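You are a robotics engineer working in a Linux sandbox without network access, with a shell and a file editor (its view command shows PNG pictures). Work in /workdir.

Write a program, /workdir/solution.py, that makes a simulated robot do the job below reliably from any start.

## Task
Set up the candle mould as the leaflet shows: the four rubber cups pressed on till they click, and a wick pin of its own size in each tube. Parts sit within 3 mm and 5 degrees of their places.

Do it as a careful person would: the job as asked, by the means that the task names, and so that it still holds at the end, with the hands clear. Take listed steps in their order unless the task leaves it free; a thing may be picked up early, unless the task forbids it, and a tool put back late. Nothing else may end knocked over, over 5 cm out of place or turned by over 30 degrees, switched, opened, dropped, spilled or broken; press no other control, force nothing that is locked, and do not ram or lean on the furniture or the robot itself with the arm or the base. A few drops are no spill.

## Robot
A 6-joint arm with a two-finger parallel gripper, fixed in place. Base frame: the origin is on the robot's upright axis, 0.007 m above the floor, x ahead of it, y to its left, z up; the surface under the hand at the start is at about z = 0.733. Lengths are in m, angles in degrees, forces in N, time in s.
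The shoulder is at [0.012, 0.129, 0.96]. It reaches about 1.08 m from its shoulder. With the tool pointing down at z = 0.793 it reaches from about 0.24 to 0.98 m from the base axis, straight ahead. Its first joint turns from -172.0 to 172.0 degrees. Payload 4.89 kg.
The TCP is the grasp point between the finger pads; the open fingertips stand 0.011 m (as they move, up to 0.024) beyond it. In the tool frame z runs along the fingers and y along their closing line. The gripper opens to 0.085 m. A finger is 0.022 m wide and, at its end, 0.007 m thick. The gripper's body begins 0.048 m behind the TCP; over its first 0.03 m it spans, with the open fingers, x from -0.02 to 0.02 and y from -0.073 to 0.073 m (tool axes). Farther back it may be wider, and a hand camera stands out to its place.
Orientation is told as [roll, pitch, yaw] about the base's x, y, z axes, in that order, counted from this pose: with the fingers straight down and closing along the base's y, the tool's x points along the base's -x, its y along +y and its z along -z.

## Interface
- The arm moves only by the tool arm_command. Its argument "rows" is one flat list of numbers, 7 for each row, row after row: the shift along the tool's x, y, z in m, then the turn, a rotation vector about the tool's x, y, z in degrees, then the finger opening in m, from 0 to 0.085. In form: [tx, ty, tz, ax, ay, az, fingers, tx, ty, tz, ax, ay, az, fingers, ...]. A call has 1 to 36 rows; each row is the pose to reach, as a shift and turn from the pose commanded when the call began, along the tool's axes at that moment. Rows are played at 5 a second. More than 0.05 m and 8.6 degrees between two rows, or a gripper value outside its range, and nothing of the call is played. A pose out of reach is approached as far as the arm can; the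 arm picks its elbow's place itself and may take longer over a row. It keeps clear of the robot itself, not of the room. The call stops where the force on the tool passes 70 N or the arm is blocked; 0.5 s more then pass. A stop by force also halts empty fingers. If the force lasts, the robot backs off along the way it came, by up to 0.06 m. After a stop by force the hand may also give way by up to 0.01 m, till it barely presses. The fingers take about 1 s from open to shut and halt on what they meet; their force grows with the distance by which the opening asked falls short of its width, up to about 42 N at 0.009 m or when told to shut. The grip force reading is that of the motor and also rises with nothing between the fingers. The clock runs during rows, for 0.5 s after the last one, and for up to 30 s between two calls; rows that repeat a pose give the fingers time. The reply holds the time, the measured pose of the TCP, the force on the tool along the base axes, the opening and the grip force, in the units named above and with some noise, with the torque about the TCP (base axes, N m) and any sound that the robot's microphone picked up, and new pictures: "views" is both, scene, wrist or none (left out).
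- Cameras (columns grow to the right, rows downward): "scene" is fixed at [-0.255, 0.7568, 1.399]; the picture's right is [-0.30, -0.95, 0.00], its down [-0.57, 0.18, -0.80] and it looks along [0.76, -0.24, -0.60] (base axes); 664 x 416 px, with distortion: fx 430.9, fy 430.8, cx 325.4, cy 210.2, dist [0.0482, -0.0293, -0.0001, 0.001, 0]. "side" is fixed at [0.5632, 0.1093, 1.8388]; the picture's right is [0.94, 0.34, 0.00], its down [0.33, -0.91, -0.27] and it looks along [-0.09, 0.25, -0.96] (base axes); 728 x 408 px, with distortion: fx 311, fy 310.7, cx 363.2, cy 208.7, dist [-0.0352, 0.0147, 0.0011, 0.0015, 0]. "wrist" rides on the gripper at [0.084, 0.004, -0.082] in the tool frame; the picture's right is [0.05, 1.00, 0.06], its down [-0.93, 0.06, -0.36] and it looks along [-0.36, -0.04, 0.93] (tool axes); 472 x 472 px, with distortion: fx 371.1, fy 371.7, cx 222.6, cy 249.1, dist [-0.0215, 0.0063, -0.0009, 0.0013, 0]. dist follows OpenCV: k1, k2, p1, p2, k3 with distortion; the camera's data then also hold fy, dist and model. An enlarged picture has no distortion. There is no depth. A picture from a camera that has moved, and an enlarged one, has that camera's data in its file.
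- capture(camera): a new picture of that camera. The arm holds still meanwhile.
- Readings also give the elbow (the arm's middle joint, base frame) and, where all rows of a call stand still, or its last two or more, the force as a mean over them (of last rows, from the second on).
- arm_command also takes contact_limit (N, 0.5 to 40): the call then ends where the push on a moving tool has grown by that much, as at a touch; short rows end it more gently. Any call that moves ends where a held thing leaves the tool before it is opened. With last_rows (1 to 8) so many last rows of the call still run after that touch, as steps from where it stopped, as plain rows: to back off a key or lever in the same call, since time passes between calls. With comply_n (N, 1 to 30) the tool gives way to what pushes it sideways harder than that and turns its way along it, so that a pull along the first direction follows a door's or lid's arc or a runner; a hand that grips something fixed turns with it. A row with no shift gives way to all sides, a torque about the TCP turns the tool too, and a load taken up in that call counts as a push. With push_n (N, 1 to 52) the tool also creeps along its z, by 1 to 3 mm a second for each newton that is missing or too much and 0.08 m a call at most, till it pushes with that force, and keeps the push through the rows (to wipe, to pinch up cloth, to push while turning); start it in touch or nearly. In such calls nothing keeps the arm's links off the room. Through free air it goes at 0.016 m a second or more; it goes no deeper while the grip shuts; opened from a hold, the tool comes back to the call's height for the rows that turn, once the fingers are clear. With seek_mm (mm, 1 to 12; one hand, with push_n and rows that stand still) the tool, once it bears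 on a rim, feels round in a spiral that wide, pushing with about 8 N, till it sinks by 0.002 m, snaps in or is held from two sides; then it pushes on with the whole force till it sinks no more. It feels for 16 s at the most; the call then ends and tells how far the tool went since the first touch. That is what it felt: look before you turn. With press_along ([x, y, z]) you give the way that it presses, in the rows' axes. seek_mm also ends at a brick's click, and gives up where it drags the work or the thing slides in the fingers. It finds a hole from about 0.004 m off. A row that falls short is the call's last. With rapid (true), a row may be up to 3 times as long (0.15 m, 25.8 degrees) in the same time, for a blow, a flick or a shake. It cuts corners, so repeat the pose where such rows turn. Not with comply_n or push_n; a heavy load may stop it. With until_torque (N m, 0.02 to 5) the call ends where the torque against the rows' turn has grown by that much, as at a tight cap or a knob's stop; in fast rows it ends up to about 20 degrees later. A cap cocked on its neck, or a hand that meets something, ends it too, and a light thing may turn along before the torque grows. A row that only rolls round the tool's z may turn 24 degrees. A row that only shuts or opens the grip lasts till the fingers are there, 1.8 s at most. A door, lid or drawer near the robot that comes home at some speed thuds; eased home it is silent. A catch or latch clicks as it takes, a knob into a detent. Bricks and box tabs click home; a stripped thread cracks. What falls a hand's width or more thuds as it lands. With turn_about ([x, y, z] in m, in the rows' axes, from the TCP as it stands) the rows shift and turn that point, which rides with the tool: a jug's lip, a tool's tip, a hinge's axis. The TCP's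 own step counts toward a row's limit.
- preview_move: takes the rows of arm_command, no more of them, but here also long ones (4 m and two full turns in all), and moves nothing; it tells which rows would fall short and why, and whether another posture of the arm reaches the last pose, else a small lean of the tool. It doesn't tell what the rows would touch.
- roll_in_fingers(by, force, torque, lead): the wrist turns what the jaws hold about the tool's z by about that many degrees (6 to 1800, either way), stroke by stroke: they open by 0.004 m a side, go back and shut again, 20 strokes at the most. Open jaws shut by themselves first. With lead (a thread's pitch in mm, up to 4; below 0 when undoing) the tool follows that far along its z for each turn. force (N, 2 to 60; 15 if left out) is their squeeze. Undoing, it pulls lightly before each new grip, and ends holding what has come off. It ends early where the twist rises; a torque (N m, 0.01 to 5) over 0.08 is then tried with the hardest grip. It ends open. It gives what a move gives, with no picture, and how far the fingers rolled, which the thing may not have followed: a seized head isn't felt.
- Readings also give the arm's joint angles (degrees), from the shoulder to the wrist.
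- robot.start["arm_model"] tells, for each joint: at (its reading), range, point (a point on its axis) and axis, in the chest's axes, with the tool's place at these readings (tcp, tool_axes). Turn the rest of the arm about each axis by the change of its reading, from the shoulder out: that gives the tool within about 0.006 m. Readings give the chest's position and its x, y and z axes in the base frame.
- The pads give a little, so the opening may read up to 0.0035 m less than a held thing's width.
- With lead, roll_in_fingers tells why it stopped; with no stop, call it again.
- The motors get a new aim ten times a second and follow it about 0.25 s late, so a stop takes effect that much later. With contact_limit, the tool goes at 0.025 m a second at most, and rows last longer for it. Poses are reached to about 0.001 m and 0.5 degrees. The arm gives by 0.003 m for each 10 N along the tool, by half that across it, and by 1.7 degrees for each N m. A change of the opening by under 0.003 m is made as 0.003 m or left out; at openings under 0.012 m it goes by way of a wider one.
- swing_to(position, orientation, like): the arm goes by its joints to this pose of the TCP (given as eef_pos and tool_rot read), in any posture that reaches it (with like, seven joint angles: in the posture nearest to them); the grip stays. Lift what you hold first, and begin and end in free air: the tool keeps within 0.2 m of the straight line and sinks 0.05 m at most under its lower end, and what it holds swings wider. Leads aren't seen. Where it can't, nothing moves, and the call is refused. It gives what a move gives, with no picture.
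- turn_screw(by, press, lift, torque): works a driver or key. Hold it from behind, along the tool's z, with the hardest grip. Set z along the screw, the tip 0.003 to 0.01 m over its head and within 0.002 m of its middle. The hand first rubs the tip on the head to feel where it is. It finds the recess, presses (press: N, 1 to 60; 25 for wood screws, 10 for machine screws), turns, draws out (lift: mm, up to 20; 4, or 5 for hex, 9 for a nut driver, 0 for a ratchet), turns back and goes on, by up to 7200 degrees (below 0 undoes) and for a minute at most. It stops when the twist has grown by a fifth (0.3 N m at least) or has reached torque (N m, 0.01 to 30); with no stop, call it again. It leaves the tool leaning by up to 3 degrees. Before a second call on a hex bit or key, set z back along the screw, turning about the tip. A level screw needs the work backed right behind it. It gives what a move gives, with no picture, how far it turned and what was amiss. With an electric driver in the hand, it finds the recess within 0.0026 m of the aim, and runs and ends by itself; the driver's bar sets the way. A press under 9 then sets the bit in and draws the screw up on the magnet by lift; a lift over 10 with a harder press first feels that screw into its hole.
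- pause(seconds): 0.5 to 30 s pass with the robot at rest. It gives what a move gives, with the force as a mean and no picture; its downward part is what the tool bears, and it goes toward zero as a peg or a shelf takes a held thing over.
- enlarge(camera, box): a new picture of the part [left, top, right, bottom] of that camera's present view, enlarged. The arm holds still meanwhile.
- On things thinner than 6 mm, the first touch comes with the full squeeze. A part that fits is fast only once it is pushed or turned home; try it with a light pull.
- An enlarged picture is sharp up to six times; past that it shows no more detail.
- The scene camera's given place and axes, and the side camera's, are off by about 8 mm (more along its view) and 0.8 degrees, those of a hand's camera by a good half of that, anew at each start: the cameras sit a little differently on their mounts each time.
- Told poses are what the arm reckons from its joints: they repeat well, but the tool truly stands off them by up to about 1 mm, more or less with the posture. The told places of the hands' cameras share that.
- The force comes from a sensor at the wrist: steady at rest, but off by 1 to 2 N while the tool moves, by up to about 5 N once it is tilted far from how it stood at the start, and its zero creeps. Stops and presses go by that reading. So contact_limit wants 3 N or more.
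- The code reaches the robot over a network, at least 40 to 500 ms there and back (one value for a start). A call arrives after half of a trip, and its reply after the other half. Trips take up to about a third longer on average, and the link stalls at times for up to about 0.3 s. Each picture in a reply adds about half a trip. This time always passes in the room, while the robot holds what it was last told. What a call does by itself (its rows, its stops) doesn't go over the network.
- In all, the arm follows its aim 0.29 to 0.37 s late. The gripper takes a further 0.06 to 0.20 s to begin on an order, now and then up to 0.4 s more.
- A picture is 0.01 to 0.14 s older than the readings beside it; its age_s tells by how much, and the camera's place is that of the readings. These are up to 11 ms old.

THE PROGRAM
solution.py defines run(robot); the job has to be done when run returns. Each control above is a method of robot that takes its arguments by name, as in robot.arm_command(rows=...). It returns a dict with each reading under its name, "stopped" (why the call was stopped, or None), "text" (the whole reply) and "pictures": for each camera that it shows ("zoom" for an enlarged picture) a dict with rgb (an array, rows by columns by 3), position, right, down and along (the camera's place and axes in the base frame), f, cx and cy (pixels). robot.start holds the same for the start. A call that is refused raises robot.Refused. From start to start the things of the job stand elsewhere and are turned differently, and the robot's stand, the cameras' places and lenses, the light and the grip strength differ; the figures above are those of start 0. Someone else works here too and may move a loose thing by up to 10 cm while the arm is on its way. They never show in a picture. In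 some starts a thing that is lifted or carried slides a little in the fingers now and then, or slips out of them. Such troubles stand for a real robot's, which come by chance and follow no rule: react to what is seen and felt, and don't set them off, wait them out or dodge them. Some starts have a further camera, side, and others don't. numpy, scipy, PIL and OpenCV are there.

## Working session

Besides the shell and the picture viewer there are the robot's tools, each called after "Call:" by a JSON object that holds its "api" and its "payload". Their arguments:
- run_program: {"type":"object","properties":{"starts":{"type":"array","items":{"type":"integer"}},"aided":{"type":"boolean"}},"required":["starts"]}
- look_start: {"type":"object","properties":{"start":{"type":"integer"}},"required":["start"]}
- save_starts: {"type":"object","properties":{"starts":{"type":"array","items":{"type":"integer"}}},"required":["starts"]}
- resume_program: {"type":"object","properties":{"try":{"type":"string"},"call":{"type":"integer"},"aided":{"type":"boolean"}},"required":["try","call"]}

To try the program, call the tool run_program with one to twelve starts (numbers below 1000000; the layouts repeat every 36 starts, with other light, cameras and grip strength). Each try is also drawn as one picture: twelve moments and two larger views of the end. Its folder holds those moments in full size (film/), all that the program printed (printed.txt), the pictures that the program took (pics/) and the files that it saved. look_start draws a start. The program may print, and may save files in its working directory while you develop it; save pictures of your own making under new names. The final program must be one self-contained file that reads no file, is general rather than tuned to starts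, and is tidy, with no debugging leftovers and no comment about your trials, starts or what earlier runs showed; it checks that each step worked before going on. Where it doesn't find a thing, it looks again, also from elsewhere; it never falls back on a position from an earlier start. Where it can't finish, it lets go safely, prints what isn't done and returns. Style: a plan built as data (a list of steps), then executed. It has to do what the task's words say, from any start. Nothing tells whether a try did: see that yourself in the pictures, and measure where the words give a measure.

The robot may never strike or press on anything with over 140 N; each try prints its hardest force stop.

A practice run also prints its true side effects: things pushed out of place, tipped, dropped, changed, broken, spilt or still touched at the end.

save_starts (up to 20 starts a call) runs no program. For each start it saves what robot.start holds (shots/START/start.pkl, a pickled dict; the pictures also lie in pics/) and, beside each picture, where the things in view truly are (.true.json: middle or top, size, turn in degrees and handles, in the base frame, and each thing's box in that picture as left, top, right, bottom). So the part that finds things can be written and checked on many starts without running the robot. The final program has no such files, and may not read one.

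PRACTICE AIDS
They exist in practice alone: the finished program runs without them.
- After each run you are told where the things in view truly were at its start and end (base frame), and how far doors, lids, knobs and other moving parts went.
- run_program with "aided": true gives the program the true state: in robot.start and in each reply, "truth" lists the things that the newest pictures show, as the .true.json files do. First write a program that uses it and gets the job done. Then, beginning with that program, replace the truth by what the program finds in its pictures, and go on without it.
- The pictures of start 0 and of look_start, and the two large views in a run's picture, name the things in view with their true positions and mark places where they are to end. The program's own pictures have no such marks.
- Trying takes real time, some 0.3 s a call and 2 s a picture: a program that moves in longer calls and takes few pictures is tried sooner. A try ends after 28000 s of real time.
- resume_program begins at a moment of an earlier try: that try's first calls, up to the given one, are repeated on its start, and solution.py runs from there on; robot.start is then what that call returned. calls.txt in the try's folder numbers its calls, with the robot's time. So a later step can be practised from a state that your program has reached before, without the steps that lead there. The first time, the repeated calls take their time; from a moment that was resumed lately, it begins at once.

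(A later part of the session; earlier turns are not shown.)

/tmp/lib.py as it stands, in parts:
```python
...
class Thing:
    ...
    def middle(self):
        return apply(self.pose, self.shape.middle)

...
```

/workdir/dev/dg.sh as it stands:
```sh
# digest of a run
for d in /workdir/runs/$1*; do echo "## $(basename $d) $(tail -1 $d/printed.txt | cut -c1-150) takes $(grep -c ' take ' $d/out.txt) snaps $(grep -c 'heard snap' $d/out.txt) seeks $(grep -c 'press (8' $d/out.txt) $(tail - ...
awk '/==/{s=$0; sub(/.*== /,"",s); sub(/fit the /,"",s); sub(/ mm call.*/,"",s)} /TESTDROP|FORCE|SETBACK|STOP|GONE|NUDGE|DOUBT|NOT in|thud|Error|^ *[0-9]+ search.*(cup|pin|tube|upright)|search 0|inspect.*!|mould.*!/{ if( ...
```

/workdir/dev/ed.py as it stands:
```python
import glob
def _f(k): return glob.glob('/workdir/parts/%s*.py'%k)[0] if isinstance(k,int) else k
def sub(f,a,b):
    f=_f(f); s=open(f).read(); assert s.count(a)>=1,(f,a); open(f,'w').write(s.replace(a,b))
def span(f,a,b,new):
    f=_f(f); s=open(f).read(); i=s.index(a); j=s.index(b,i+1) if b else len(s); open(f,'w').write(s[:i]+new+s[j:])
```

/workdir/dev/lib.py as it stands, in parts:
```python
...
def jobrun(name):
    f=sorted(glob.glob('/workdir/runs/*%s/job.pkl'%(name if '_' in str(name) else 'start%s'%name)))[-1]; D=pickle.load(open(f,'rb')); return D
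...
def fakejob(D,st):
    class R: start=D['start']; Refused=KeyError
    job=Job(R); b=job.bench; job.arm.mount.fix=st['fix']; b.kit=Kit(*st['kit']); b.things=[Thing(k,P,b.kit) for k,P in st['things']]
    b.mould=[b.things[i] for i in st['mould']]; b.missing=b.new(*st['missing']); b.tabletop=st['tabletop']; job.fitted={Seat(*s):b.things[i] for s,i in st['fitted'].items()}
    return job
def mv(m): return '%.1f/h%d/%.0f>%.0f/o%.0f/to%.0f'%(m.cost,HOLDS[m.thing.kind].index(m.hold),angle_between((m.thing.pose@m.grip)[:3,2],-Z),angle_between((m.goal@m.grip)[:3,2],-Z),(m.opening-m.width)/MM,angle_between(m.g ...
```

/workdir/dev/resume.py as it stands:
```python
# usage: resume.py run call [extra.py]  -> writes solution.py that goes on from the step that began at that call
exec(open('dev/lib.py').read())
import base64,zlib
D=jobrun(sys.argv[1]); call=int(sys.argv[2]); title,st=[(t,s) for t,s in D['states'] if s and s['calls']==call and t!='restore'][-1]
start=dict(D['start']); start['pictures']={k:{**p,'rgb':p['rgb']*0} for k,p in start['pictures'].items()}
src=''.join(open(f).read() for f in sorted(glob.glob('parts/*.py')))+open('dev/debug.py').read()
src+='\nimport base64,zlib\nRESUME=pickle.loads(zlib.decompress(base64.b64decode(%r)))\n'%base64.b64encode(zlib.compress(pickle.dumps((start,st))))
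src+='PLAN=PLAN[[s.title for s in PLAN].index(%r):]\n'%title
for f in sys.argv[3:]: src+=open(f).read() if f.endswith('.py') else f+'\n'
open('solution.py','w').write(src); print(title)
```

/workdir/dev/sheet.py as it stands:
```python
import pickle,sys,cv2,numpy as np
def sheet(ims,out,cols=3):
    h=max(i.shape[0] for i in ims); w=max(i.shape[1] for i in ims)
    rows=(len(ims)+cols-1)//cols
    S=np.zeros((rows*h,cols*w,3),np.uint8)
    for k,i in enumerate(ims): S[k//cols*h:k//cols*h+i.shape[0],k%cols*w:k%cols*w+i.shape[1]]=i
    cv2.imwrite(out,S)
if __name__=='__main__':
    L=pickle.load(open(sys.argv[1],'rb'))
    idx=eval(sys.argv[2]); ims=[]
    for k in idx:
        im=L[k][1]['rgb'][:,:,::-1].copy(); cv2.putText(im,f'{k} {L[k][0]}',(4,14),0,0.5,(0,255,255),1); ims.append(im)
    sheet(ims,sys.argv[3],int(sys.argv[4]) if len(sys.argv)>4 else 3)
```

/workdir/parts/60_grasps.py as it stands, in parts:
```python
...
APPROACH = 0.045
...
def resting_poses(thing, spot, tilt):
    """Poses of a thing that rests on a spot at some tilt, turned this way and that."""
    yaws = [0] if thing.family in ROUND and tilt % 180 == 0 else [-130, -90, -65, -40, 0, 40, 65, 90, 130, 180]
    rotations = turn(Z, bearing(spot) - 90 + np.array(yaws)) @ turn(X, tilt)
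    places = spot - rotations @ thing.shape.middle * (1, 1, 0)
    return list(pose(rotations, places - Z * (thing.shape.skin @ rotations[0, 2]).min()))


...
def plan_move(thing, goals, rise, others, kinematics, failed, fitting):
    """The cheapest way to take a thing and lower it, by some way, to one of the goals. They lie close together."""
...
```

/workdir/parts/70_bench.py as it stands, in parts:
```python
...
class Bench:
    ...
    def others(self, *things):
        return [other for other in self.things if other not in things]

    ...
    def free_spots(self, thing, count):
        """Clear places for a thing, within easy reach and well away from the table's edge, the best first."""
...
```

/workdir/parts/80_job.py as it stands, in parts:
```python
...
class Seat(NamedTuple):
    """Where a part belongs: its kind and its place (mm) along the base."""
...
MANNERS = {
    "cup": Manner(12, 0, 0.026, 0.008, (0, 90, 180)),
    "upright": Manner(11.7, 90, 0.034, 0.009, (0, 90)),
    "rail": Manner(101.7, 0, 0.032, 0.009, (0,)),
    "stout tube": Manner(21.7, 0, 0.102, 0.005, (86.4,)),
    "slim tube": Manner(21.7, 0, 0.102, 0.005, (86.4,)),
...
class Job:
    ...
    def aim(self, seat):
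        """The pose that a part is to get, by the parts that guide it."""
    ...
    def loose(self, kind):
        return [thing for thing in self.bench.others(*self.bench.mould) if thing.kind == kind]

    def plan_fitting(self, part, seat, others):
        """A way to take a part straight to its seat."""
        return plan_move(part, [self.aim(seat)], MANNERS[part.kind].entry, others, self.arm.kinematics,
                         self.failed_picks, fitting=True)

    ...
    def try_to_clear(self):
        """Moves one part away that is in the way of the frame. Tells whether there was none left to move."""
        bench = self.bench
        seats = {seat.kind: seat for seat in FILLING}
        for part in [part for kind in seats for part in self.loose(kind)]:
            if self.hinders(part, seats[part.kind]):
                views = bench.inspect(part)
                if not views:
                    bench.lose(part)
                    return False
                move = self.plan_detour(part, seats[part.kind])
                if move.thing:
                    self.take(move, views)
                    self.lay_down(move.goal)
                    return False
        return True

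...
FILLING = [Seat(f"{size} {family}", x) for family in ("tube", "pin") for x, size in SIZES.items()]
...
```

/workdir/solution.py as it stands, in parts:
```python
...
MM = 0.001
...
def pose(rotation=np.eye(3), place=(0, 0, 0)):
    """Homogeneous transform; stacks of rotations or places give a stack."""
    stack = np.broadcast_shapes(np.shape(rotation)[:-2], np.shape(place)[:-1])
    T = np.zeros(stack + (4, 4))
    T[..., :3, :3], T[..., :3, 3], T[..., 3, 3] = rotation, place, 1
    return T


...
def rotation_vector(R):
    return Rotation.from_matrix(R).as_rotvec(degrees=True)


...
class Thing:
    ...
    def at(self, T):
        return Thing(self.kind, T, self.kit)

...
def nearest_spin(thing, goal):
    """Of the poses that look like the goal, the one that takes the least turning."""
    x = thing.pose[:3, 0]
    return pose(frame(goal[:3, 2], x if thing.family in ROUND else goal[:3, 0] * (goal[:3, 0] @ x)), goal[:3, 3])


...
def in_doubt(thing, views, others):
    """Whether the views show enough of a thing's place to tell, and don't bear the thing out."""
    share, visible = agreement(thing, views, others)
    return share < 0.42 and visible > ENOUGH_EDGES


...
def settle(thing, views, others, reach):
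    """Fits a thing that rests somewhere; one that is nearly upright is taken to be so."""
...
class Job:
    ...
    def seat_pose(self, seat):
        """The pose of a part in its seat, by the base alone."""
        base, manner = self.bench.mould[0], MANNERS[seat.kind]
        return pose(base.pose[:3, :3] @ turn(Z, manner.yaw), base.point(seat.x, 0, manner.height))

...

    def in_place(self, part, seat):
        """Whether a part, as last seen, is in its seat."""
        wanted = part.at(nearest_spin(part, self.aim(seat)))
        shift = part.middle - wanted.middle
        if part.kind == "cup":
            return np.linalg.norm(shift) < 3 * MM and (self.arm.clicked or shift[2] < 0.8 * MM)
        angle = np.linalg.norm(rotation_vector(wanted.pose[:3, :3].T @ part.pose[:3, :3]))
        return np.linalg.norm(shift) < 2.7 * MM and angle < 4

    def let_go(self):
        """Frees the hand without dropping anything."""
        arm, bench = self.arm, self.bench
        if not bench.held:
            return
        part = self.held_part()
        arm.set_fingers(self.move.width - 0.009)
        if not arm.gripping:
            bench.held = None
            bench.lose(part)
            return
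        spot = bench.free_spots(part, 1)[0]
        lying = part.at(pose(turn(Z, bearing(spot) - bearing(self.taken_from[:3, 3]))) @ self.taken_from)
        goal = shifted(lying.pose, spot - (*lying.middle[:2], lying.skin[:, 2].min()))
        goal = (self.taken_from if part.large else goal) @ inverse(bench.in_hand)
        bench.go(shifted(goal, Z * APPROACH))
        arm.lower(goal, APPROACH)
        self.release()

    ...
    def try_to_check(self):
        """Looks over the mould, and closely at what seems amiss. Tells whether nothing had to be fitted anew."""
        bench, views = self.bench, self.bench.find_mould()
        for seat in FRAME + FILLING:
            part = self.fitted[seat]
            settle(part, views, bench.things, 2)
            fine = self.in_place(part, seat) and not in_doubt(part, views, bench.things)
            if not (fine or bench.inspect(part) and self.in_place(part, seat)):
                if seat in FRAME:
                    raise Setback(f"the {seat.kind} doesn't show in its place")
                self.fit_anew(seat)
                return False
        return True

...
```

```bash
cd /workdir && cut -c1-150 runs/034_start130/out.txt; sed -n 110,237p parts/60_grasps.py
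```

```text
   0 == restore call 0
1535 == check the finished mould call 0
1545   mould [-2.3 0.7 -0.2] v1:0.52/2879 
1545   in_place upright -122 [0.3 -0.1 0.2][0 0 0.9]  
1545   in_place upright 122 [0 -0.6 0.2][0 0 -0.9] v1:0.64/169 
1545   in_place rail 0 [0.5 -0.2 -0.3][0 0 -0.1] v1:0.60/148 
1545   in_place stout tube -29 [0.4 0.8 1.5][2.2 -1.1 0] v1:0.70/490 
1545   DOUBT stout tube[0.514 0.465 0.81]/3 v1:0.38/211
1556   mould [2.3 1.4 1.1] v3:0.44/2191 
1556 inspect stout tube[0.514 0.47 0.811]/7 [-0.7 4.9 1.4] v1:0.38/211 v2:0.28/135! 
1566   mould [-1.6 -0.9 -0.2] v5:0.55/1167 
1566 inspect stout pin[0.514 0.465 0.858]/4 [-2.1 -2 4.5] v4:0.67/171 v5:0.21/133! 
1579 search 1/1 4s v6-8 stout pin[0.514 0.466 0.862]/4:0.43
1592   mould [1.4 -0.6 -0.9] v10:0.56/1182 
1592 inspect stout pin[0.515 0.465 0.859]/4 [1.2 -0.4 -2.8] v9:0.77/171 v10:0.83/138 
1599   mould [0 1.2 0.4] v12:0.57/1249 
1599 inspect stout pin[0.514 0.466 0.859]/4 [-0.9 0.2 0] v11:0.79/171 v12:0.84/137 
1638   mould [-1.9 -0.1 0.1] v14:0.56/1648 
1638 inspect stout tube[0.516 0.466 0.816]/4 [2.1 -3.3 5.6] v13:0.59/107 v14:0.69/144 
1638   NOT in place stout tube -29 [1.9 -1.4 7.3][1.1 -4.2 0]  
1638 NUDGE stout tube[0.516 0.466 0.816]/4 call 47
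1638 SETBACK the stout tube can't be taken where it lies  call 47
1649   mould [-0.4 -1.4 -0.2] v16:0.55/1482 
1649 inspect stout tube[0.516 0.466 0.815]/4 [-0.3 0.1 -1] v15:0.78/105 v16:0.74/89 
1649   NOT in place stout tube -29 [2.3 0.3 6.5][-0.2 -3.9 0]  
1649 NUDGE stout tube[0.516 0.466 0.815]/4 call 51
1649 SETBACK the stout tube can't be taken where it lies  call 51
1659   mould [0.5 1.3 0.1] v18:0.55/1455 
1659 inspect stout tube[0.516 0.467 0.815]/4 [-0.1 0.2 0.1] v17:0.73/84 v18:0.79/105 
1659   NOT in place stout tube -29 [1.9 -0.9 6.6][-0.1 -3.9 0]  
1659 NUDGE stout tube[0.516 0.467 0.815]/4 call 55
1659 SETBACK the stout tube can't be taken where it lies  call 55
1668   mould [-0.6 -1.7 0.3] v20:0.53/1588 
1668 inspect stout tube[0.516 0.466 0.815]/4 [0.3 -0.3 0.1] v19:0.79/101 v20:0.76/108 
1668   NOT in place stout tube -29 [2.3 0.4 6.4][-0.2 -3.8 0]  
1668 NUDGE stout tube[0.516 0.466 0.815]/4 call 59
1668 SETBACK the stout tube can't be taken where it lies  call 59
1677   mould [0.8 1.3 -0.3] v22:0.50/1598 
1677 inspect stout tube[0.516 0.467 0.815]/4 [0.2 0.3 -0.2] v21:0.76/112 v22:0.79/107 
1677   NOT in place stout tube -29 [1.9 -1 6.5][-0.2 -3.8 0]  
1677 NUDGE stout tube[0.516 0.467 0.815]/4 call 63
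1677 SETBACK the stout tube can't be taken where it lies  call 63
1683 END fmax 1.7 cpu 61 mem 382
        cells = np.clip((points - self.corner) / MM, 0, np.roll(self.gaps.shape, -1) - 1).astype(int)
        return self.gaps[cells[..., 2], cells[..., 0], cells[..., 1]].min(1).astype(float)


def tightness(gap):
    return np.where(gap > 0.4, 6 / np.maximum(gap, 0.4) - 1, np.inf)


def effort(poses, widths, rise, room, most_tilt):
    """A cost for coming straight down to each tool pose from some height; infinite where that plainly fails."""
    tilt, cant = (np.degrees(np.arccos(np.clip(-poses[..., 2, k], -1, 1))) - level for k, level in ((2, 0), (1, 90)))
    costs = np.where((tilt < most_tilt) & (np.abs(cant) < 35), (tilt / 42) ** 2 + (cant / 15) ** 2, np.inf)
    usable = np.nonzero(costs < np.inf)
    poses, half, tip = poses[usable], widths[usable[0]] / 2 + 3 * MM, tip_reach(widths[usable[0]])
    corners = np.array([(np.full(len(tip), x * MM), y * half, tip) for x in (-10, 10) for y in (-1, 1)])
    corners = np.einsum("nij,kjn->kni", poses[:, :3, :3], corners) + poses[:, :3, 3]
    raised = shifted(poses, Z * rise)
    stretch = room.kinematics.solve(raised)[1]
    possible = room.kinematics.reaches(poses) & room.kinematics.reaches(raised) & (stretch < 0.988)
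    possible &= np.all(corners[..., 2] > room.exact.under(corners) + MM, axis=0)
    possible[possible] = room.body_gap(poses[possible], thinning=12) > 0.006
    costs[usable] += np.where(possible, 25 * np.maximum(stretch - 0.95, 0), np.inf)
    return costs


def spins(thing):
    """The turns round its axis that leave a thing as it is."""
    return pose(turn(Z, np.arange(0, 360, 10 if thing.family in ROUND else 180)))


def nearest_spin(thing, goal):
    """Of the poses that look like the goal, the one that takes the least turning."""
    x = thing.pose[:3, 0]
    return pose(frame(goal[:3, 2], x if thing.family in ROUND else goal[:3, 0] * (goal[:3, 0] @ x)), goal[:3, 3])


def resting_poses(thing, spot, tilt):
    """Poses of a thing that rests on a spot at some tilt, turned this way and that."""
    yaws = [0] if thing.family in ROUND and tilt % 180 == 0 else [-130, -90, -65, -40, 0, 40, 65, 90, 130, 180]
    rotations = turn(Z, bearing(spot) - 90 + np.array(yaws)) @ turn(X, tilt)
    places = spot - rotations @ thing.shape.middle * (1, 1, 0)
    return list(pose(rotations, places - Z * (thing.shape.skin @ rotations[0, 2]).min()))


class Move(NamedTuple):
    """A way to carry a thing: the tool's pose on it, its width there, the opening to come with, and where it goes."""
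    cost: float
    thing: Thing = None
    hold: Hold = None
    grip: np.ndarray = None
    width: float = 0
    opening: float = 0
    goal: np.ndarray = None


def plan_move(thing, goals, rise, others, kinematics, failed, fitting):
    """The cheapest way to take a thing and lower it, by some way, to one of the goals. They lie close together."""
    if thing.family in ROUND:
        thing.pose = pose(frame(thing.axis, Z), thing.pose[:3, 3])
    choices = [grip for hold in HOLDS[thing.kind] if hold.firm or not fitting for grip in grips(thing.shape, hold)]
    on_thing = spins(thing) @ np.array([T for T, *_ in choices])[:, None]
    picks = thing.pose @ on_thing
    places = np.concatenate([goal @ on_thing for goal in goals], axis=1)
    widths, room = np.array([width for _, _, width, _ in choices]), Room(others, kinematics)
    pick_costs = effort(picks, widths, APPROACH, room, 64)
    for T in failed:
        near = np.linalg.norm(picks[..., :3, 3] - T[:3, 3], axis=-1) < 0.015
        pick_costs += 3 * near * np.exp(-np.sum((picks[..., :3, :3] - T[:3, :3]) ** 2, axis=(-1, -2)) / 0.4)
    place_costs = effort(places, widths, rise, room, 75)
    bounds = pick_costs.min(1) + place_costs.min(1) + [cost for _, cost, *_ in choices]
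    best = Move(np.inf)
    if bounds.min() == np.inf:
        return best
    around, between = Site(others + [thing], thing.middle), Site(others, thing.middle)
    there = Site(others, thing.at(goals[0]).middle)
    for k in np.argsort(bounds):
        if bounds[k] >= best.cost:
            break
        _, cost, width, hold = choices[k]
        i = np.flatnonzero(pick_costs[k] < best.cost)
        i = i[(between.gap(picks[k, i], width) > 0.4) & (room.body_gap(picks[k, i]) > 0.006)]
        if not len(i):
            continue
        site, play = (around, (14, 22, 32, 9, 6, 4)) if hold.bite > 1 else (between, (10,))
        openings = np.minimum(width + np.multiply(play, MM), OPEN)
        taking = pick_costs[k, i] + [tightness(site.gap(picks[k, i], opening)) for opening in openings]
        j = np.flatnonzero(cost + taking.min() + place_costs[k] < best.cost)
        j = j[room.body_gap(places[k, j]) > 0.006]
        if not len(j):
            continue
        gaps = np.minimum(there.gap(places[k, j], width), there.gap(places[k, j], width + hold.release * MM))
        leaving = place_costs[k, j] + tightness(gaps)
        cost += taking.min() + leaving.min()
        if cost < best.cost:
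            opening, pick = np.unravel_index(taking.argmin(), taking.shape)
            grip = on_thing[k, i[pick]]
            goal = places[k, j[leaving.argmin()]] @ inverse(grip)
            best = Move(cost, thing, hold, grip, width, openings[opening], goal)
    return best


def plan_nudge(thing, others, kinematics):
    """The two tool poses between which the shut fingers push a thing toward more room, or None."""
    skin, floor = thing.skin[::3] - thing.middle * (1, 1, 0), thing.skin[:, 2].min()
    walls = np.vstack([other.skin for other in others])
    walls = cKDTree(walls[walls[:, 2] > floor + 4 * MM, :2] - thing.middle[:2])
    starts, ways, costs = [], [], []
    for heading in turn(Z, np.arange(0, 360, 15)):
        along, aside, _ = (skin @ heading).T
        gaps = walls.query(skin[:, :2] + heading[:2, 0] * NUDGE)[0]
        cramp = np.mean(0.08 / (np.minimum(gaps, 0.05) + 4 * MM))
        for lane, lean, yaw in product(spaced(aside.min(), aside.max(), 6 * MM), (0, 30), range(0, 360, 90)):
            R = heading @ turn(Y, -lean) @ FINGERS_DOWN @ turn(Z, yaw)
            tips = along[np.abs(aside - lane) < 0.013].min() - RUN_UP, lane, floor + (3.5 + lean / 5) * MM
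            starts.append(pose(R, thing.middle * (1, 1, 0) + heading @ tips - R[:, 2] * tip_reach(SHUT)))
            ways.append(heading[:, 0] * (RUN_UP + NUDGE))
            costs.append(cramp + abs(lane) / thing.shape.radius)
    starts, ways, room = np.array(starts), np.array(ways), Room(others, kinematics)
    ends, widths = shifted(starts, ways), np.full(len(starts), SHUT)
    costs = costs + np.maximum(*(effort(poses, widths, APPROACH, room, 64) for poses in (starts, ends)))
    around, between = Site(others + [thing], thing.middle), Site(others, thing.middle)
    for k in np.argsort(costs)[:np.sum(costs < np.inf)]:
        path = straight(starts[k], ends[k], 5 * MM)
        if min(*around.gap(starts[[k]], SHUT), *between.gap(path, SHUT)) > 1.4 and room.body_gap(path).min() > 0.006:
            return starts[k], ends[k]
    return None
```

```bash
cd /workdir && cat > dev/t30.py <<'E'
exec(open('dev/lib.py').read())
D=jobrun('034_start130'); st=D['states'][-1][1]; job=fakejob(D,st); b=job.bench
print([(t.kind,t.middle.round(3)) for t in b.others(*b.mould)])
for kind in ('stout pin','stout tube'):
    part=job.loose(kind)[0]; seat=Seat(kind,-29)
    t0=time.time(); print(kind,'fit',mv(job.plan_fitting(part,seat,b.others(part))),'aim',job.aim(seat)[:3,3]); 
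    sp=b.free_spots(part,4)
    for tilt in MANNERS[kind].rests: print(tilt,mv(plan_move(part,resting_poses(part,sp[0],tilt),APPROACH,b.others(part),job.arm.kinematics,[],False)))
pin=job.loose('stout pin')[0]; print(mv(job.plan_fitting(part,seat,b.others(part,pin))))
E
timeout 500 python dev/t30.py
```

```text
[('leaflet', array([0.592, 0.954, 0.865])), ('rack', array([0.739, 0.368, 0.756])), ('tray', array([0.258, 0.768, 0.744])), ('stout tube', array([0.516, 0.467, 0.815])), ('stout pin', array([0.515, 0.464, 0.86 ]))]
stout pin fit 2.0/h0/6>10/o22/to0 aim [0.51478606 0.46505977 0.82386684]
68.8 2.0/h0/26>39/o32/to69
124 NONE
stout tube fit NONE aim [0.51507552 0.46549422 0.75454753]
86.4 NONE
0.7/h0/4>0/o22/to0
```

```bash
cd /workdir && python - <<'E'
exec(open('dev/ed.py').read())
sub(80,"seats = {seat.kind: seat for seat in FILLING}","seats = {seat.kind: seat for seat in FILLING if seat not in self.fitted}")
E
python dev/resume.py 033_start130 736
```

```text
check the finished mould
```

Call:
{"api": "resume_program", "payload": {"try": "033_start130", "call": 736}}

```text
start 130: the program ran to its end; ended at 2159 s after 341 calls; force stops 0; side effects: none; picture: runs/035_start130/film.png
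truly, at the start (base frame, m): candle mould base middle [0.523, 0.492, 0.75], turned 74.0 degrees; oak upright middle [0.209, 0.814, 0.796], turned 138.0 degrees; oak upright middle [0.309, 0.722, 0.796], turned -42.0 degrees; holed rail middle [0.309, 0.824, 0.756], turned -42.0 degrees; slim pewter tube middle [0.669, 0.406, 0.755], turned 47.0 degrees; slim wick pin middle [0.652, 0.269, 0.75], turned -71.0 degrees; stout pewter tube middle [0.869, 0.191, 0.789], turned 17.0 degrees; stout wick pin middle [0.735, 0.235, 0.746], turned -20.0 degrees; stout pewter tube middle [0.872, 0.285, 0.789], turned -104.0 degrees; stout wick pin middle [0.934, 0.349, 0.746], turned 29.0 degrees; slim pewter tube middle [0.762, 0.363, 0.755], turned 54.0 degrees; slim wick pin middle [0.582, 0.334, 0.75], turned -177.0 degrees; rubber cup middle [0.097, 0.857, 0.743], turned -115.0 degrees; rubber cup middle [0.233, 0.761, 0.75], turned -14.0 degrees; rubber cup middle [0.217, 0.692, 0.75], turned 91.0 degrees; rubber cup middle [0.36, 0.7, 0.75], turned 171.0 degrees
truly, at the end (base frame, m): candle mould base middle [0.523, 0.492, 0.75], turned 74.0 degrees; oak upright middle [0.556, 0.606, 0.8], turned 164.0 degrees; oak upright middle [0.49, 0.379, 0.8], turned 164.0 degrees; holed rail middle [0.523, 0.493, 0.839], turned -106.0 degrees; slim pewter tube middle [0.501, 0.418, 0.81], turned -34.0 degrees; slim wick pin middle [0.544, 0.567, 0.855], turned -106.0 degrees; stout pewter tube middle [0.514, 0.466, 0.81], turned 117.0 degrees; stout wick pin middle [0.514, 0.466, 0.855], turned -103.0 degrees; stout pewter tube middle [0.531, 0.52, 0.81], turned 147.0 degrees; stout wick pin middle [0.53, 0.52, 0.855], turned 89.0 degrees; slim pewter tube middle [0.544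, 0.567, 0.81], turned 155.0 degrees; slim wick pin middle [0.501, 0.418, 0.855], turned -64.0 degrees; rubber cup middle [0.515, 0.465, 0.754], turned -115.0 degrees; rubber cup middle [0.531, 0.519, 0.754], turned 90.0 degrees; rubber cup middle [0.502, 0.417, 0.754], turned -73.0 degrees; rubber cup middle [0.545, 0.567, 0.754], turned -141.0 degrees
The candle mould is set up.
```

```bash
cd /workdir && rm -f runs/*/pics/*; grep -v "mould \[\|  in_place\|lower short\|held \[" runs/035_start130/out.txt | cut -c1-130
```

```text
   0 == restore call 0
1535 == check the finished mould call 0
1545   DOUBT stout tube[0.514 0.465 0.81]/3 v1:0.37/199
1556 inspect stout tube[0.514 0.47 0.81]/8 [-0.8 4.6 0.2] v1:0.37/199 v2:0.32/122! 
1565 inspect stout pin[0.514 0.465 0.858]/3 [-2 -1.8 4.8] v4:0.68/171 v5:0.31/134! 
1579 search 1/1 4s v6-8 stout pin[0.514 0.466 0.862]/4:0.44
1592 inspect stout pin[0.515 0.465 0.859]/4 [1.2 -0.5 -2.4] v9:0.78/171 v10:0.82/139 
1599 inspect stout pin[0.515 0.466 0.859]/4 [-0.9 0.3 -0.1] v11:0.80/170 v12:0.84/137 
1599 take cost 8.2 hold 0 tilt 26>39 open +32 call 43
1640 inspect stout tube[0.515 0.467 0.815]/4 [1.2 -2.1 5] v16:0.64/191 v17:0.67/191 
1640   NOT in place stout tube -29 [2.6 0.3 6.4][1 -4.3 0.1]  
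1640 take cost 0.7 hold 0 tilt 4>0 open +22 call 59
1677 inspect stout tube[0.515 0.465 0.809]/0 [-0.3 -1.1 0.6] v21:0.68/189 v22:0.84/195 
1685 inspect stout pin[0.394 0.575 0.745]/68 [-1.1 -0.1 -1.6] v23:0.72/179 v24:0.77/173 
1685 take cost 2.1 hold 0 tilt 38>30 open +32 call 81
1725 inspect stout pin[0.515 0.466 0.854]/0 [1.6 -0.2 -0.5] v28:0.82/137 v29:0.83/127 
1735   DOUBT stout tube[0.531 0.518 0.807]/0 v31:0.31/148
1744 inspect stout tube[0.534 0.519 0.806]/5 [2.8 1.7 -1.8] v31:0.31/148 v32:0.30/74! 
1752 inspect stout pin[0.531 0.517 0.859]/4 [0.8 -1.8 6] v34:0.75/169 v35:0.78/151 
1752 take cost 8.2 hold 0 tilt 26>39 open +32 call 119
1793 inspect stout tube[0.534 0.519 0.804]/6 [-0.7 0.2 -1.8] v39:0.27/135! 
1810 search 1/1 8s v41-43 stout tube[0.531 0.521 0.814]/4:1.03
1827 inspect stout tube[0.531 0.522 0.815]/5 [0 1.3 0.4] v44:0.81/192 v45:0.84/190 
1827   NOT in place stout tube 29 [2 0.2 6.5][0.5 -4.6 0.1]  
1827 take cost 0.7 hold 0 tilt 5>0 open +22 call 155
1867 inspect stout tube[0.531 0.519 0.81]/0 [0 -0.6 0.8] v49:0.80/191 v50:0.82/193 
1874 inspect stout pin[0.395 0.576 0.745]/68 [0.4 0.6 -0.8] v51:0.84/180 v52:0.79/156 
1874 take cost 2.1 hold 0 tilt 38>30 open +32 call 178
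1883   STOP row 1: the held thing left the tool
1890 SETBACK the stout pin didn't come with the hand  call 186
1896 inspect stout pin[0.395 0.574 0.743]/68 [-0.9 -0.5 -1.3] v55:0.04/180! 
1914 search 1/1 4s v57-59 stout pin[0.42 0.508 0.746]/68:0.81
1926 inspect stout pin[0.421 0.508 0.744]/68 [0.3 -0.1 -1.4] v60:0.83/180 v61:0.75/185 
1926 take cost 2.2 hold 0 tilt 38>30 open +32 call 211
1960 inspect stout pin[0.531 0.52 0.853]/0 [0.9 -1.2 -1.2] v65:0.77/143 v66:0.84/112 
1972   NOT in place slim pin 81 [0.6 1.6 1.6][0 0 0] v68:0.72/226 
1981 inspect slim pin[0.543 0.569 0.853]/0 [0.6 0.4 -0.9] v69:0.81/129 v70:0.82/107 
1981   NOT in place slim pin 81 [0.9 1.4 1.1][0 0 0]  
1988 inspect slim pin[0.543 0.569 0.853]/0 [-0.4 -0.6 0] v71:0.78/119 v72:0.83/110 
1988   NOT in place slim pin 81 [0.8 1 1.3][0 0 0]  
1988 take cost 0.6 hold 0 tilt 0>0 open +14 call 249
2008   DOUBT slim tube[0.545 0.568 0.806]/0 v75:0.37/106
2039 inspect slim tube[0.543 0.569 0.81]/0 [-2.5 1.3 4.3] v76:0.78/153 v77:0.82/152 
2039 SETBACK a tube was out of its seat  call 271
2048 inspect slim pin[0.395 0.575 0.766]/0 [0.2 -0.6 2.9] v78:0.03/129! 
2065 search 1/1 4s v80-82 slim pin[0.436 0.477 0.748]/110:0.75
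2078 inspect slim pin[0.436 0.475 0.748]/110 [0.5 -1.9 0.5] v83:0.82/158 v84:0.81/155 
2078 take cost 7.8 hold 1 tilt 20>15 open +22 call 296
2110 inspect slim pin[0.396 0.573 0.741]/74 [1 -1.8 0.3] v88:0.75/155 v89:0.82/152 
2110 take cost 2.4 hold 0 tilt 24>50 open +32 call 311
2147 inspect slim pin[0.545 0.566 0.854]/0 [1.7 -2.5 -0.6] v93:0.80/109 v94:0.82/93 
2158 END fmax 1.8 cpu 63 mem 378
```

```bash
cd /workdir && python - <<'E'
exec(open('dev/ed.py').read())
span(80,"    def in_place(","    def let_go(",'''    def in_place(self, part, seat):
        """Whether a part, as last seen, is in its seat, going by its guides or by the base."""
        poses = (nearest_spin(part, T) for T in (self.aim(seat), self.seat_pose(seat)))
        wanted = min(map(part.at, poses), key=lambda there: np.linalg.norm(part.middle - there.middle))
        shift = part.middle - wanted.middle
        if part.kind == "cup":
            return np.linalg.norm(shift) < 3 * MM and (self.arm.clicked or shift[2] < 0.8 * MM)
        angle = np.linalg.norm(rotation_vector(wanted.pose[:3, :3].T @ part.pose[:3, :3]))
        return np.linalg.norm(shift) < 2.7 * MM and angle < 4

''')
sub(80,'''            settle(part, views, bench.things, 2)
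            fine = self.in_place(part, seat) and not in_doubt(part, views, bench.things)
''','''            seen, others = part.at(part.pose), bench.others(part)
            settle(seen, views, others, 2)
            fine = self.in_place(seen, seat) and not in_doubt(seen, views, others)
''')
E
awk 'length>120' parts/*.py; cat parts/*.py dev/debug.py > solution.py && python -c "import ast;ast.parse(open('solution.py').read())"; sed -n '/== fit the slim tube at -81/,/== fit the slim tube at +81/p' runs/033_start99/out.txt | cut -c1-120
```

```text
 664 == fit the slim tube at -81 mm call 339
 672 inspect slim tube[0.487 0.338 0.749]/86 [0.1 -0.2 0.1] v87:0.52/173 v88:0.79/168 
 672 take cost 7.5 hold 0 tilt 4>4 open +22 call 343
 679   lower short -0.1 
 684   held [0.3 0.1] -0.1 w-2.1/17N v89:0.71/178 v90:0.83/152 
 691   held [0.2 0.1] -0.2 w-2.1/17N v91:0.73/152 
 695   lower short 0.9 touch
 704 inspect slim tube[0.65 0.59 0.749]/87 [0.4 0.2 0] v92:0.83/173 v93:0.71/195 
 704 take cost 2.6 hold 0 tilt 37>50 open +22 call 359
 712   lower short 0.1 
 715   STOP row 5: the held thing left the tool
 718   held [0 0] 0.0 w-4.7/0N v94:0.81/175 
 722 SETBACK the slim tube didn't come with the hand  call 368
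 728 inspect slim tube[0.649 0.59 0.749]/87 [-0.8 0 0] v96:0.83/172 v97:0.70/195 
 728 take cost 3.0 hold 0 tilt 27>60 open +22 call 372
 736   lower short -0.1 
 741   held [0.2 0.2] 0.0 w-2.1/18N v98:0.78/165 v99:0.77/83 
 750   held [0 0] 0.1 w-2.1/17N v100:0.73/85 
 750   mould [-0.5 0 0] v100:0.79/403 
 757   lower short 2.2 touch
 767   mould [0.5 0.3 0] v102:0.75/1344 
 767 inspect slim tube[0.471 0.579 0.812]/0 [0.6 -0.2 0.4] v101:0.81/154 v102:0.77/149 
 767   in_place slim tube -81 [-0.1 -0.1 0.4][0 0 0]  
 767 == fit the slim tube at +81 mm call 391
```

Call:
{"api": "run_program", "payload": {"starts": [108,109,110,111]}}

```text
start 108: the program ran to its end; ended at 277 s after 141 calls; force stops 0; side effects: none; picture: runs/036_start108/film.png
truly, at the start (base frame, m): candle mould base middle [0.558, 0.446, 0.748], turned -139.0 degrees; oak upright middle [0.262, 0.775, 0.793], turned 132.0 degrees; oak upright middle [0.346, 0.65, 0.793], turned 139.0 degrees; holed rail middle [0.362, 0.775, 0.754], turned -48.0 degrees; slim pewter tube middle [0.596, 0.212, 0.745], turned 55.0 degrees; slim wick pin middle [0.516, 0.323, 0.748], turned -100.0 degrees; stout pewter tube middle [0.896, 0.112, 0.786], turned 151.0 degrees; stout wick pin middle [0.687, 0.086, 0.744], turned 6.0 degrees; stout pewter tube middle [0.902, 0.246, 0.786], turned 150.0 degrees; stout wick pin middle [0.707, 0.127, 0.747], turned 172.0 degrees; slim pewter tube middle [0.71, 0.277, 0.753], turned 20.0 degrees; slim wick pin middle [0.633, 0.163, 0.748], turned -116.0 degrees; rubber cup middle [0.168, 0.673, 0.74], turned -38.0 degrees; rubber cup middle [0.287, 0.707, 0.748], turned -6.0 degrees; rubber cup middle [0.314, 0.637, 0.748], turned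 64.0 degrees; rubber cup middle [0.311, 0.59, 0.748], turned 156.0 degrees
truly, at the end (base frame, m): candle mould base middle [0.558, 0.446, 0.748], turned -139.0 degrees; oak upright middle [0.262, 0.775, 0.793], turned 132.0 degrees; oak upright middle [0.346, 0.65, 0.793], turned 139.0 degrees; holed rail middle [0.362, 0.775, 0.754], turned -48.0 degrees; slim pewter tube middle [0.596, 0.212, 0.745], turned 55.0 degrees; slim wick pin middle [0.456, 0.545, 0.741], turned 11.0 degrees; stout pewter tube middle [0.896, 0.112, 0.786], turned 151.0 degrees; stout wick pin middle [0.687, 0.086, 0.744], turned 6.0 degrees; stout pewter tube middle [0.902, 0.246, 0.786], turned 150.0 degrees; stout wick pin middle [0.707, 0.127, 0.747], turned 172.0 degrees; slim pewter tube middle [0.71, 0.277, 0.753], turned 20.0 degrees; slim wick pin middle [0.633, 0.163, 0.748], turned -116.0 degrees; rubber cup middle [0.499, 0.394, 0.753], turned 167.0 degrees; rubber cup middle [0.287, 0.707, 0.748], turned -6.0 degrees; rubber cup middle [0.314, 0.637, 0.748], turned 64.0 degrees; rubber cup middle [0.311, 0.59, 0.748], turned 156.0 degrees
Stopped, as the fingers missed the cup. Not done: fit the cup at -81 mm; fit the cup at -29 mm; fit the cup at +29 mm; fit the cup at +81 mm; fit the upright at -122 mm; fit the upright at +122 mm; fit the rail at +0 mm; fit the stout tube at -29 mm; fit the stout tube at +29 mm; fit the slim tube at -81 mm; fit the slim tube at +81 mm; fit the stout pin at -29 mm; fit the stout pin at +29 mm; fit the slim pin at -81 mm; fit the slim pin at +81 mm; check the finished mould.

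start 109: the program ran to its end; ended at 1428 s after 663 calls; force stops 0; side effects: none; picture: runs/036_start109/film.png
truly, at the start (base frame, m): candle mould base middle [0.514, 0.515, 0.754], turned -44.0 degrees; oak upright middle [0.238, 0.816, 0.801], turned 133.0 degrees; oak upright middle [0.355, 0.72, 0.801], turned 133.0 degrees; holed rail middle [0.364, 0.824, 0.76], turned -47.0 degrees; slim pewter tube middle [0.535, 0.319, 0.751], turned -80.0 degrees; slim wick pin middle [0.659, 0.234, 0.747], turned -108.0 degrees; stout pewter tube middle [0.932, 0.316, 0.794], turned 10.0 degrees; stout wick pin middle [0.841, 0.142, 0.759], turned -105.0 degrees; stout pewter tube middle [0.696, 0.223, 0.794], turned 145.0 degrees; stout wick pin middle [0.931, 0.27, 0.75], turned -125.0 degrees; slim pewter tube middle [0.69, 0.353, 0.759], turned -126.0 degrees; slim wick pin middle [0.609, 0.223, 0.754], turned -62.0 degrees; rubber cup middle [0.163, 0.792, 0.754], turned -118.0 degrees; rubber cup middle [0.312, 0.67, 0.754], turned 56.0 degrees; rubber cup middle [0.299, 0.806, 0.754], turned 120.0 degrees; rubber cup middle [0.384, 0.626, 0.746], turned 33.0 degrees
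truly, at the end (base frame, m): candle mould base middle [0.514, 0.515, 0.754], turned -44.0 degrees; oak upright middle [0.426, 0.6, 0.805], turned -134.0 degrees; oak upright middle [0.602, 0.431, 0.805], turned 46.0 degrees; holed rail middle [0.514, 0.516, 0.846], turned 136.0 degrees; slim pewter tube middle [0.572, 0.46, 0.816], turned -112.0 degrees; slim wick pin middle [0.456, 0.571, 0.863], turned -65.0 degrees; stout pewter tube middle [0.535, 0.495, 0.816], turned 175.0 degrees; stout wick pin middle [0.535, 0.495, 0.863], turned 0.0 degrees; stout pewter tube middle [0.494, 0.536, 0.816], turned -178.0 degrees; stout wick pin middle [0.494, 0.537, 0.863], turned -19.0 degrees; slim pewter tube middle [0.456, 0.571, 0.816], turned -110.0 degrees; slim wick pin middle [0.572, 0.46, 0.863], turned 147.0 degrees; rubber cup middle [0.493, 0.535, 0.758], turned -36.0 degrees; rubber cup middle [0.535, 0.495, 0.758], turned 175.0 degrees; rubber cup middle [0.572, 0.459, 0.758], turned 93.0 degrees; rubber cup middle [0.456, 0.572, 0.758], turned -131.0 degrees
The candle mould is set up.

start 110: the program ran to its end; ended at 1116 s after 563 calls; force stops 0; side effects: none; picture: runs/036_start110/film.png
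truly, at the start (base frame, m): candle mould base middle [0.674, 0.549, 0.758], turned 59.0 degrees; oak upright middle [0.286, 0.772, 0.802], turned 140.0 degrees; oak upright middle [0.384, 0.685, 0.802], turned 138.0 degrees; holed rail middle [0.383, 0.783, 0.763], turned -42.0 degrees; slim pewter tube middle [0.773, 0.335, 0.762], turned -133.0 degrees; slim wick pin middle [0.647, 0.413, 0.757], turned 95.0 degrees; stout pewter tube middle [0.908, 0.099, 0.795], turned 160.0 degrees; stout wick pin middle [0.807, 0.122, 0.754], turned -122.0 degrees; stout pewter tube middle [1.036, 0.261, 0.795], turned -49.0 degrees; stout wick pin middle [0.763, 0.174, 0.754], turned 93.0 degrees; slim pewter tube middle [0.632, 0.272, 0.754], turned 45.0 degrees; slim wick pin middle [0.735, 0.274, 0.764], turned -133.0 degrees; rubber cup middle [0.389, 0.882, 0.75], turned 130.0 degrees; rubber cup middle [0.355, 0.556, 0.75], turned 24.0 degrees; rubber cup middle [0.359, 0.644, 0.758], turned 60.0 degrees; rubber cup middle [0.326, 0.739, 0.758], turned -57.0 degrees
truly, at the end (base frame, m): candle mould base middle [0.674, 0.549, 0.758], turned 59.0 degrees; oak upright middle [0.733, 0.647, 0.805], turned 149.0 degrees; oak upright middle [0.614, 0.452, 0.805], turned 148.0 degrees; holed rail middle [0.673, 0.549, 0.844], turned 59.0 degrees; slim pewter tube middle [0.713, 0.614, 0.816], turned 107.0 degrees; slim wick pin middle [0.633, 0.484, 0.859], turned -33.0 degrees; stout pewter tube middle [0.659, 0.525, 0.816], turned 82.0 degrees; stout wick pin middle [0.659, 0.525, 0.859], turned -11.0 degrees; stout pewter tube middle [0.688, 0.572, 0.816], turned -75.0 degrees; stout wick pin middle [0.688, 0.572, 0.859], turned -144.0 degrees; slim pewter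 tube middle [0.633, 0.484, 0.816], turned 153.0 degrees; slim wick pin middle [0.714, 0.614, 0.859], turned 118.0 degrees; rubber cup middle [0.688, 0.572, 0.761], turned -17.0 degrees; rubber cup middle [0.634, 0.484, 0.761], turned -171.0 degrees; rubber cup middle [0.659, 0.526, 0.761], turned -98.0 degrees; rubber cup middle [0.713, 0.614, 0.761], turned -172.0 degrees
The candle mould is set up.

start 111: the program ran to its end; ended at 939 s after 522 calls; force stops 0; side effects: none; picture: runs/036_start111/film.png
truly, at the start (base frame, m): candle mould base middle [0.711, 0.503, 0.752], turned -152.0 degrees; oak upright middle [0.34, 0.779, 0.796], turned 131.0 degrees; oak upright middle [0.425, 0.681, 0.796], turned 131.0 degrees; holed rail middle [0.437, 0.778, 0.758], turned -49.0 degrees; slim pewter tube middle [0.726, 0.339, 0.755], turned -131.0 degrees; slim wick pin middle [0.784, 0.226, 0.775], turned 83.0 degrees; stout pewter tube middle [0.804, 0.054, 0.789], turned -124.0 degrees; stout wick pin middle [0.949, 0.26, 0.748], turned -18.0 degrees; stout pewter tube middle [0.852, 0.098, 0.789], turned -24.0 degrees; stout wick pin middle [0.785, 0.121, 0.748], turned 49.0 degrees; slim pewter tube middle [0.696, 0.171, 0.749], turned -136.0 degrees; slim wick pin middle [0.617, 0.276, 0.752], turned -34.0 degrees; rubber cup middle [0.253, 0.884, 0.745], turned -51.0 degrees; rubber cup middle [0.362, 0.649, 0.752], turned -6.0 degrees; rubber cup middle [0.483, 0.619, 0.745], turned -140.0 degrees; rubber cup middle [0.4, 0.546, 0.745], turned 148.0 degrees
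truly, at the end (base frame, m): candle mould base middle [0.711, 0.503, 0.752], turned -152.0 degrees; oak upright middle [0.811, 0.556, 0.8], turned 117.0 degrees; oak upright middle [0.61, 0.451, 0.8], turned -63.0 degrees; holed rail middle [0.71, 0.503, 0.838], turned 27.0 degrees; slim pewter tube middle [0.777, 0.537, 0.81], turned 100.0 degrees; slim wick pin middle [0.645, 0.468, 0.853], turned 33.0 degrees; stout pewter tube middle [0.686, 0.491, 0.81], turned 179.0 degrees; stout wick pin middle [0.686, 0.49, 0.853], turned 106.0 degrees; stout pewter tube middle [0.734, 0.516, 0.81], turned -69.0 degrees; stout wick pin middle [0.734, 0.516, 0.853], turned 68.0 degrees; slim pewter tube middle [0.644, 0.469, 0.81], turned 58.0 degrees; slim wick pin middle [0.777, 0.537, 0.853], turned 65.0 degrees; rubber cup middle [0.777, 0.538, 0.756], turned -58.0 degrees; rubber cup middle [0.735, 0.516, 0.756], turned 142.0 degrees; rubber cup middle [0.644, 0.469, 0.756], turned -36.0 degrees; rubber cup middle [0.687, 0.491, 0.756], turned 49.0 degrees
The candle mould is set up.
```

```bash
cd /workdir && rm -f runs/*/pics/*; cut -c1-140 runs/036_start108/out.txt | tail -42; bash dev/dg.sh 036_start109 30; bash dev/dg.sh 036_start11 30; sed -n 98,108p runs/036_start108/calls.txt | cut -c1-260
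```

```text
  46 search 1/1 3s v0-9 tray[0.308 0.724 0.745]/0:0.74
  66 search 1/1 1s v10-11 rack[0.712 0.272 0.757]/1:1.43
  78 search 1/1 0s v12-13 tray[0.308 0.727 0.746]/0:0.84
  78 search 14/14 25s v0-13 slim tube[0.713 0.276 0.753]/86:0.21
 114 inspect slim tube[0.711 0.277 0.755]/86 [-1.8 0.9 2.1] v14:0.82/173 v15:0.79/188 
 114 == move parts away that lie on or against the base call 74
 121   mould [0.3 0.8 0.7] v17:0.76/115 
 121 inspect slim pin[0.517 0.324 0.75]/110 [-0.4 1.5 1] v16:0.71/157 v17:0.86/159 
 121 take cost 8.0 hold 1 tilt 30>5 open +14 call 78
 134   lower short -0.4 
 139   held [-0.6 0.1] 0.3 w-0.1/20N v18:0.78/157 v19:0.74/149 
 147   held [0.1 0.2] -0.1 w-0.1/20N v20:0.73/149 
 151   lower short 3.6 touch
 154 == fit the cup at -81 mm call 91
 163 inspect cup[0.168 0.674 0.743]/0 [0.4 -0.3 -0.9] v21:0.86/81 v22:0.89/107 
 163 take cost 0.1 hold 0 tilt 0>0 open +14 call 95
 169   lower short -0.3 
 174   held [0 0] 0.1 w-4.8/10N v23:0.93/110 v24:0.78/73 
 185   held [0.2 -0.1] 0.1 w-4.8/10N v25:0.73/75 
 185   mould [1.3 0.8 0] v25:0.67/149 
 189   lower short 7.5 touch
 202   mould [-0.7 -0.4 0.6] v27:0.79/243 
 202 inspect cup[0.5 0.395 0.757]/0 [0.3 -0.9 3.1] v26:0.88/81 v27:0.87/108 
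 209   lower short 0.1 
 209 SETBACK the fingers missed the cup  call 116
 218   mould [0.1 0 0] v29:0.77/247 
 218 inspect cup[0.5 0.395 0.756]/0 [-0.1 -0.1 -0.2] v28:0.89/81 v29:0.89/107 
 226   lower short 0.3 
 226 SETBACK the fingers missed the cup  call 122
 235   mould [-0.1 0.1 0] v31:0.77/247 
 235 inspect cup[0.5 0.395 0.756]/0 [-0.2 0 0] v30:0.89/81 v31:0.89/107 
 242   lower short 0.8 
 242 SETBACK the fingers missed the cup  call 128
 251   mould [0 0 0] v33:0.78/246 
 251 inspect cup[0.5 0.395 0.757]/0 [0.1 0.1 0.2] v32:0.89/81 v33:0.88/107 
 258   lower short 0.0 
 258 SETBACK the fingers missed the cup  call 134
 268   mould [0.1 0 0.1] v35:0.77/247 
 268 inspect cup[0.5 0.395 0.757]/0 [0 0.1 0] v34:0.88/81 v35:0.88/107 
 275   lower short 0.2 
 275 SETBACK the fingers missed the cup  call 140
 277 END fmax 5.2 cpu 64 mem 612
## 036_start109 The candle mould is set up. takes 21 snaps 4 seeks 0 1427 END fmax 3.7 cpu 161 mem 633
  -- find the base and the parts call 0
  92 search 14/14 26s v0-13 slim tube[0.69 0.353 0.758]/86:0.42
  -- cup at -29
 293 inspect cup[0.491 0.533 0.757]/180 [-2.3 -2.4 -0.8] v35:0.38/65! 
 312 search 1/1 2s v37-39 cup[0.491 0.531 0.762]/24:1.21
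 325   NOT in place cup -29 [0.7 -5.2 4.4][24 3.1 0.4]  
 375 inspect cup[0.492 0.538 0.753]/0 [-1.2 2.7 -4.6] v45:0.44/81! 
 394 search 1/1 2s v47-49 cup[0.491 0.539 0.762]/24:1.10
 407   NOT in place cup -29 [-4.9 1.3 4.6][-6.5 -23.6 -1.6]  
 426   DOUBT squeezed cup[0.493 0.535 0.783]/0 v54:0.39/75
 426 SETBACK the cup has slipped  call 216
  -- cup at +29
 527 inspect cup[0.547 0.677 0.745]/158 [1.9 -2.9 -5.1] v64:0.30/95! 
 545   GONE leaflet[0.631 0.953 0.873]/60 0.11/309
 545 search 1/1 2s v66-68 cup[0.548 0.676 0.746]/1:1.50
 612   STOP row 5: the held thing left the tool
  -- check the finished mould call 648
1416   NOT in place stout tube 29 [-0.8 -1.1 3.1][-2.4 1.3 0] v175:0.64/188 
## 036_start110 The candle mould is set up. takes 18 snaps 4 seeks 0 1114 END fmax 2.0 cpu 123 mem 611
  -- cup at +81
 418   STOP row 5: the held thing left the tool
  -- slim tube at -81
 697 inspect slim tube[0.63 0.271 0.753]/87 [-1.2 -1.2 -1.6] v90:0.38/173! 
 713 search 1/1 7s v92-94 slim tube[0.631 0.273 0.753]/84:0.40
## 036_start111 The candle mould is set up. takes 17 snaps 4 seeks 0  938 END fmax 6.9 cpu 109 mem 641
  -- cup at -29
 222   STOP row 5: the held thing left the tool
98 169.3 s arm_command
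99 172.0 s arm_command
100 174.2 s arm_command
101 174.4 s enlarge
102 180.0 s arm_command
103 185.3 s arm_command
104 185.5 s enlarge
105 185.8 s enlarge
106 186.2 s enlarge
107 186.6 s enlarge
108 189.1 s arm_command
```

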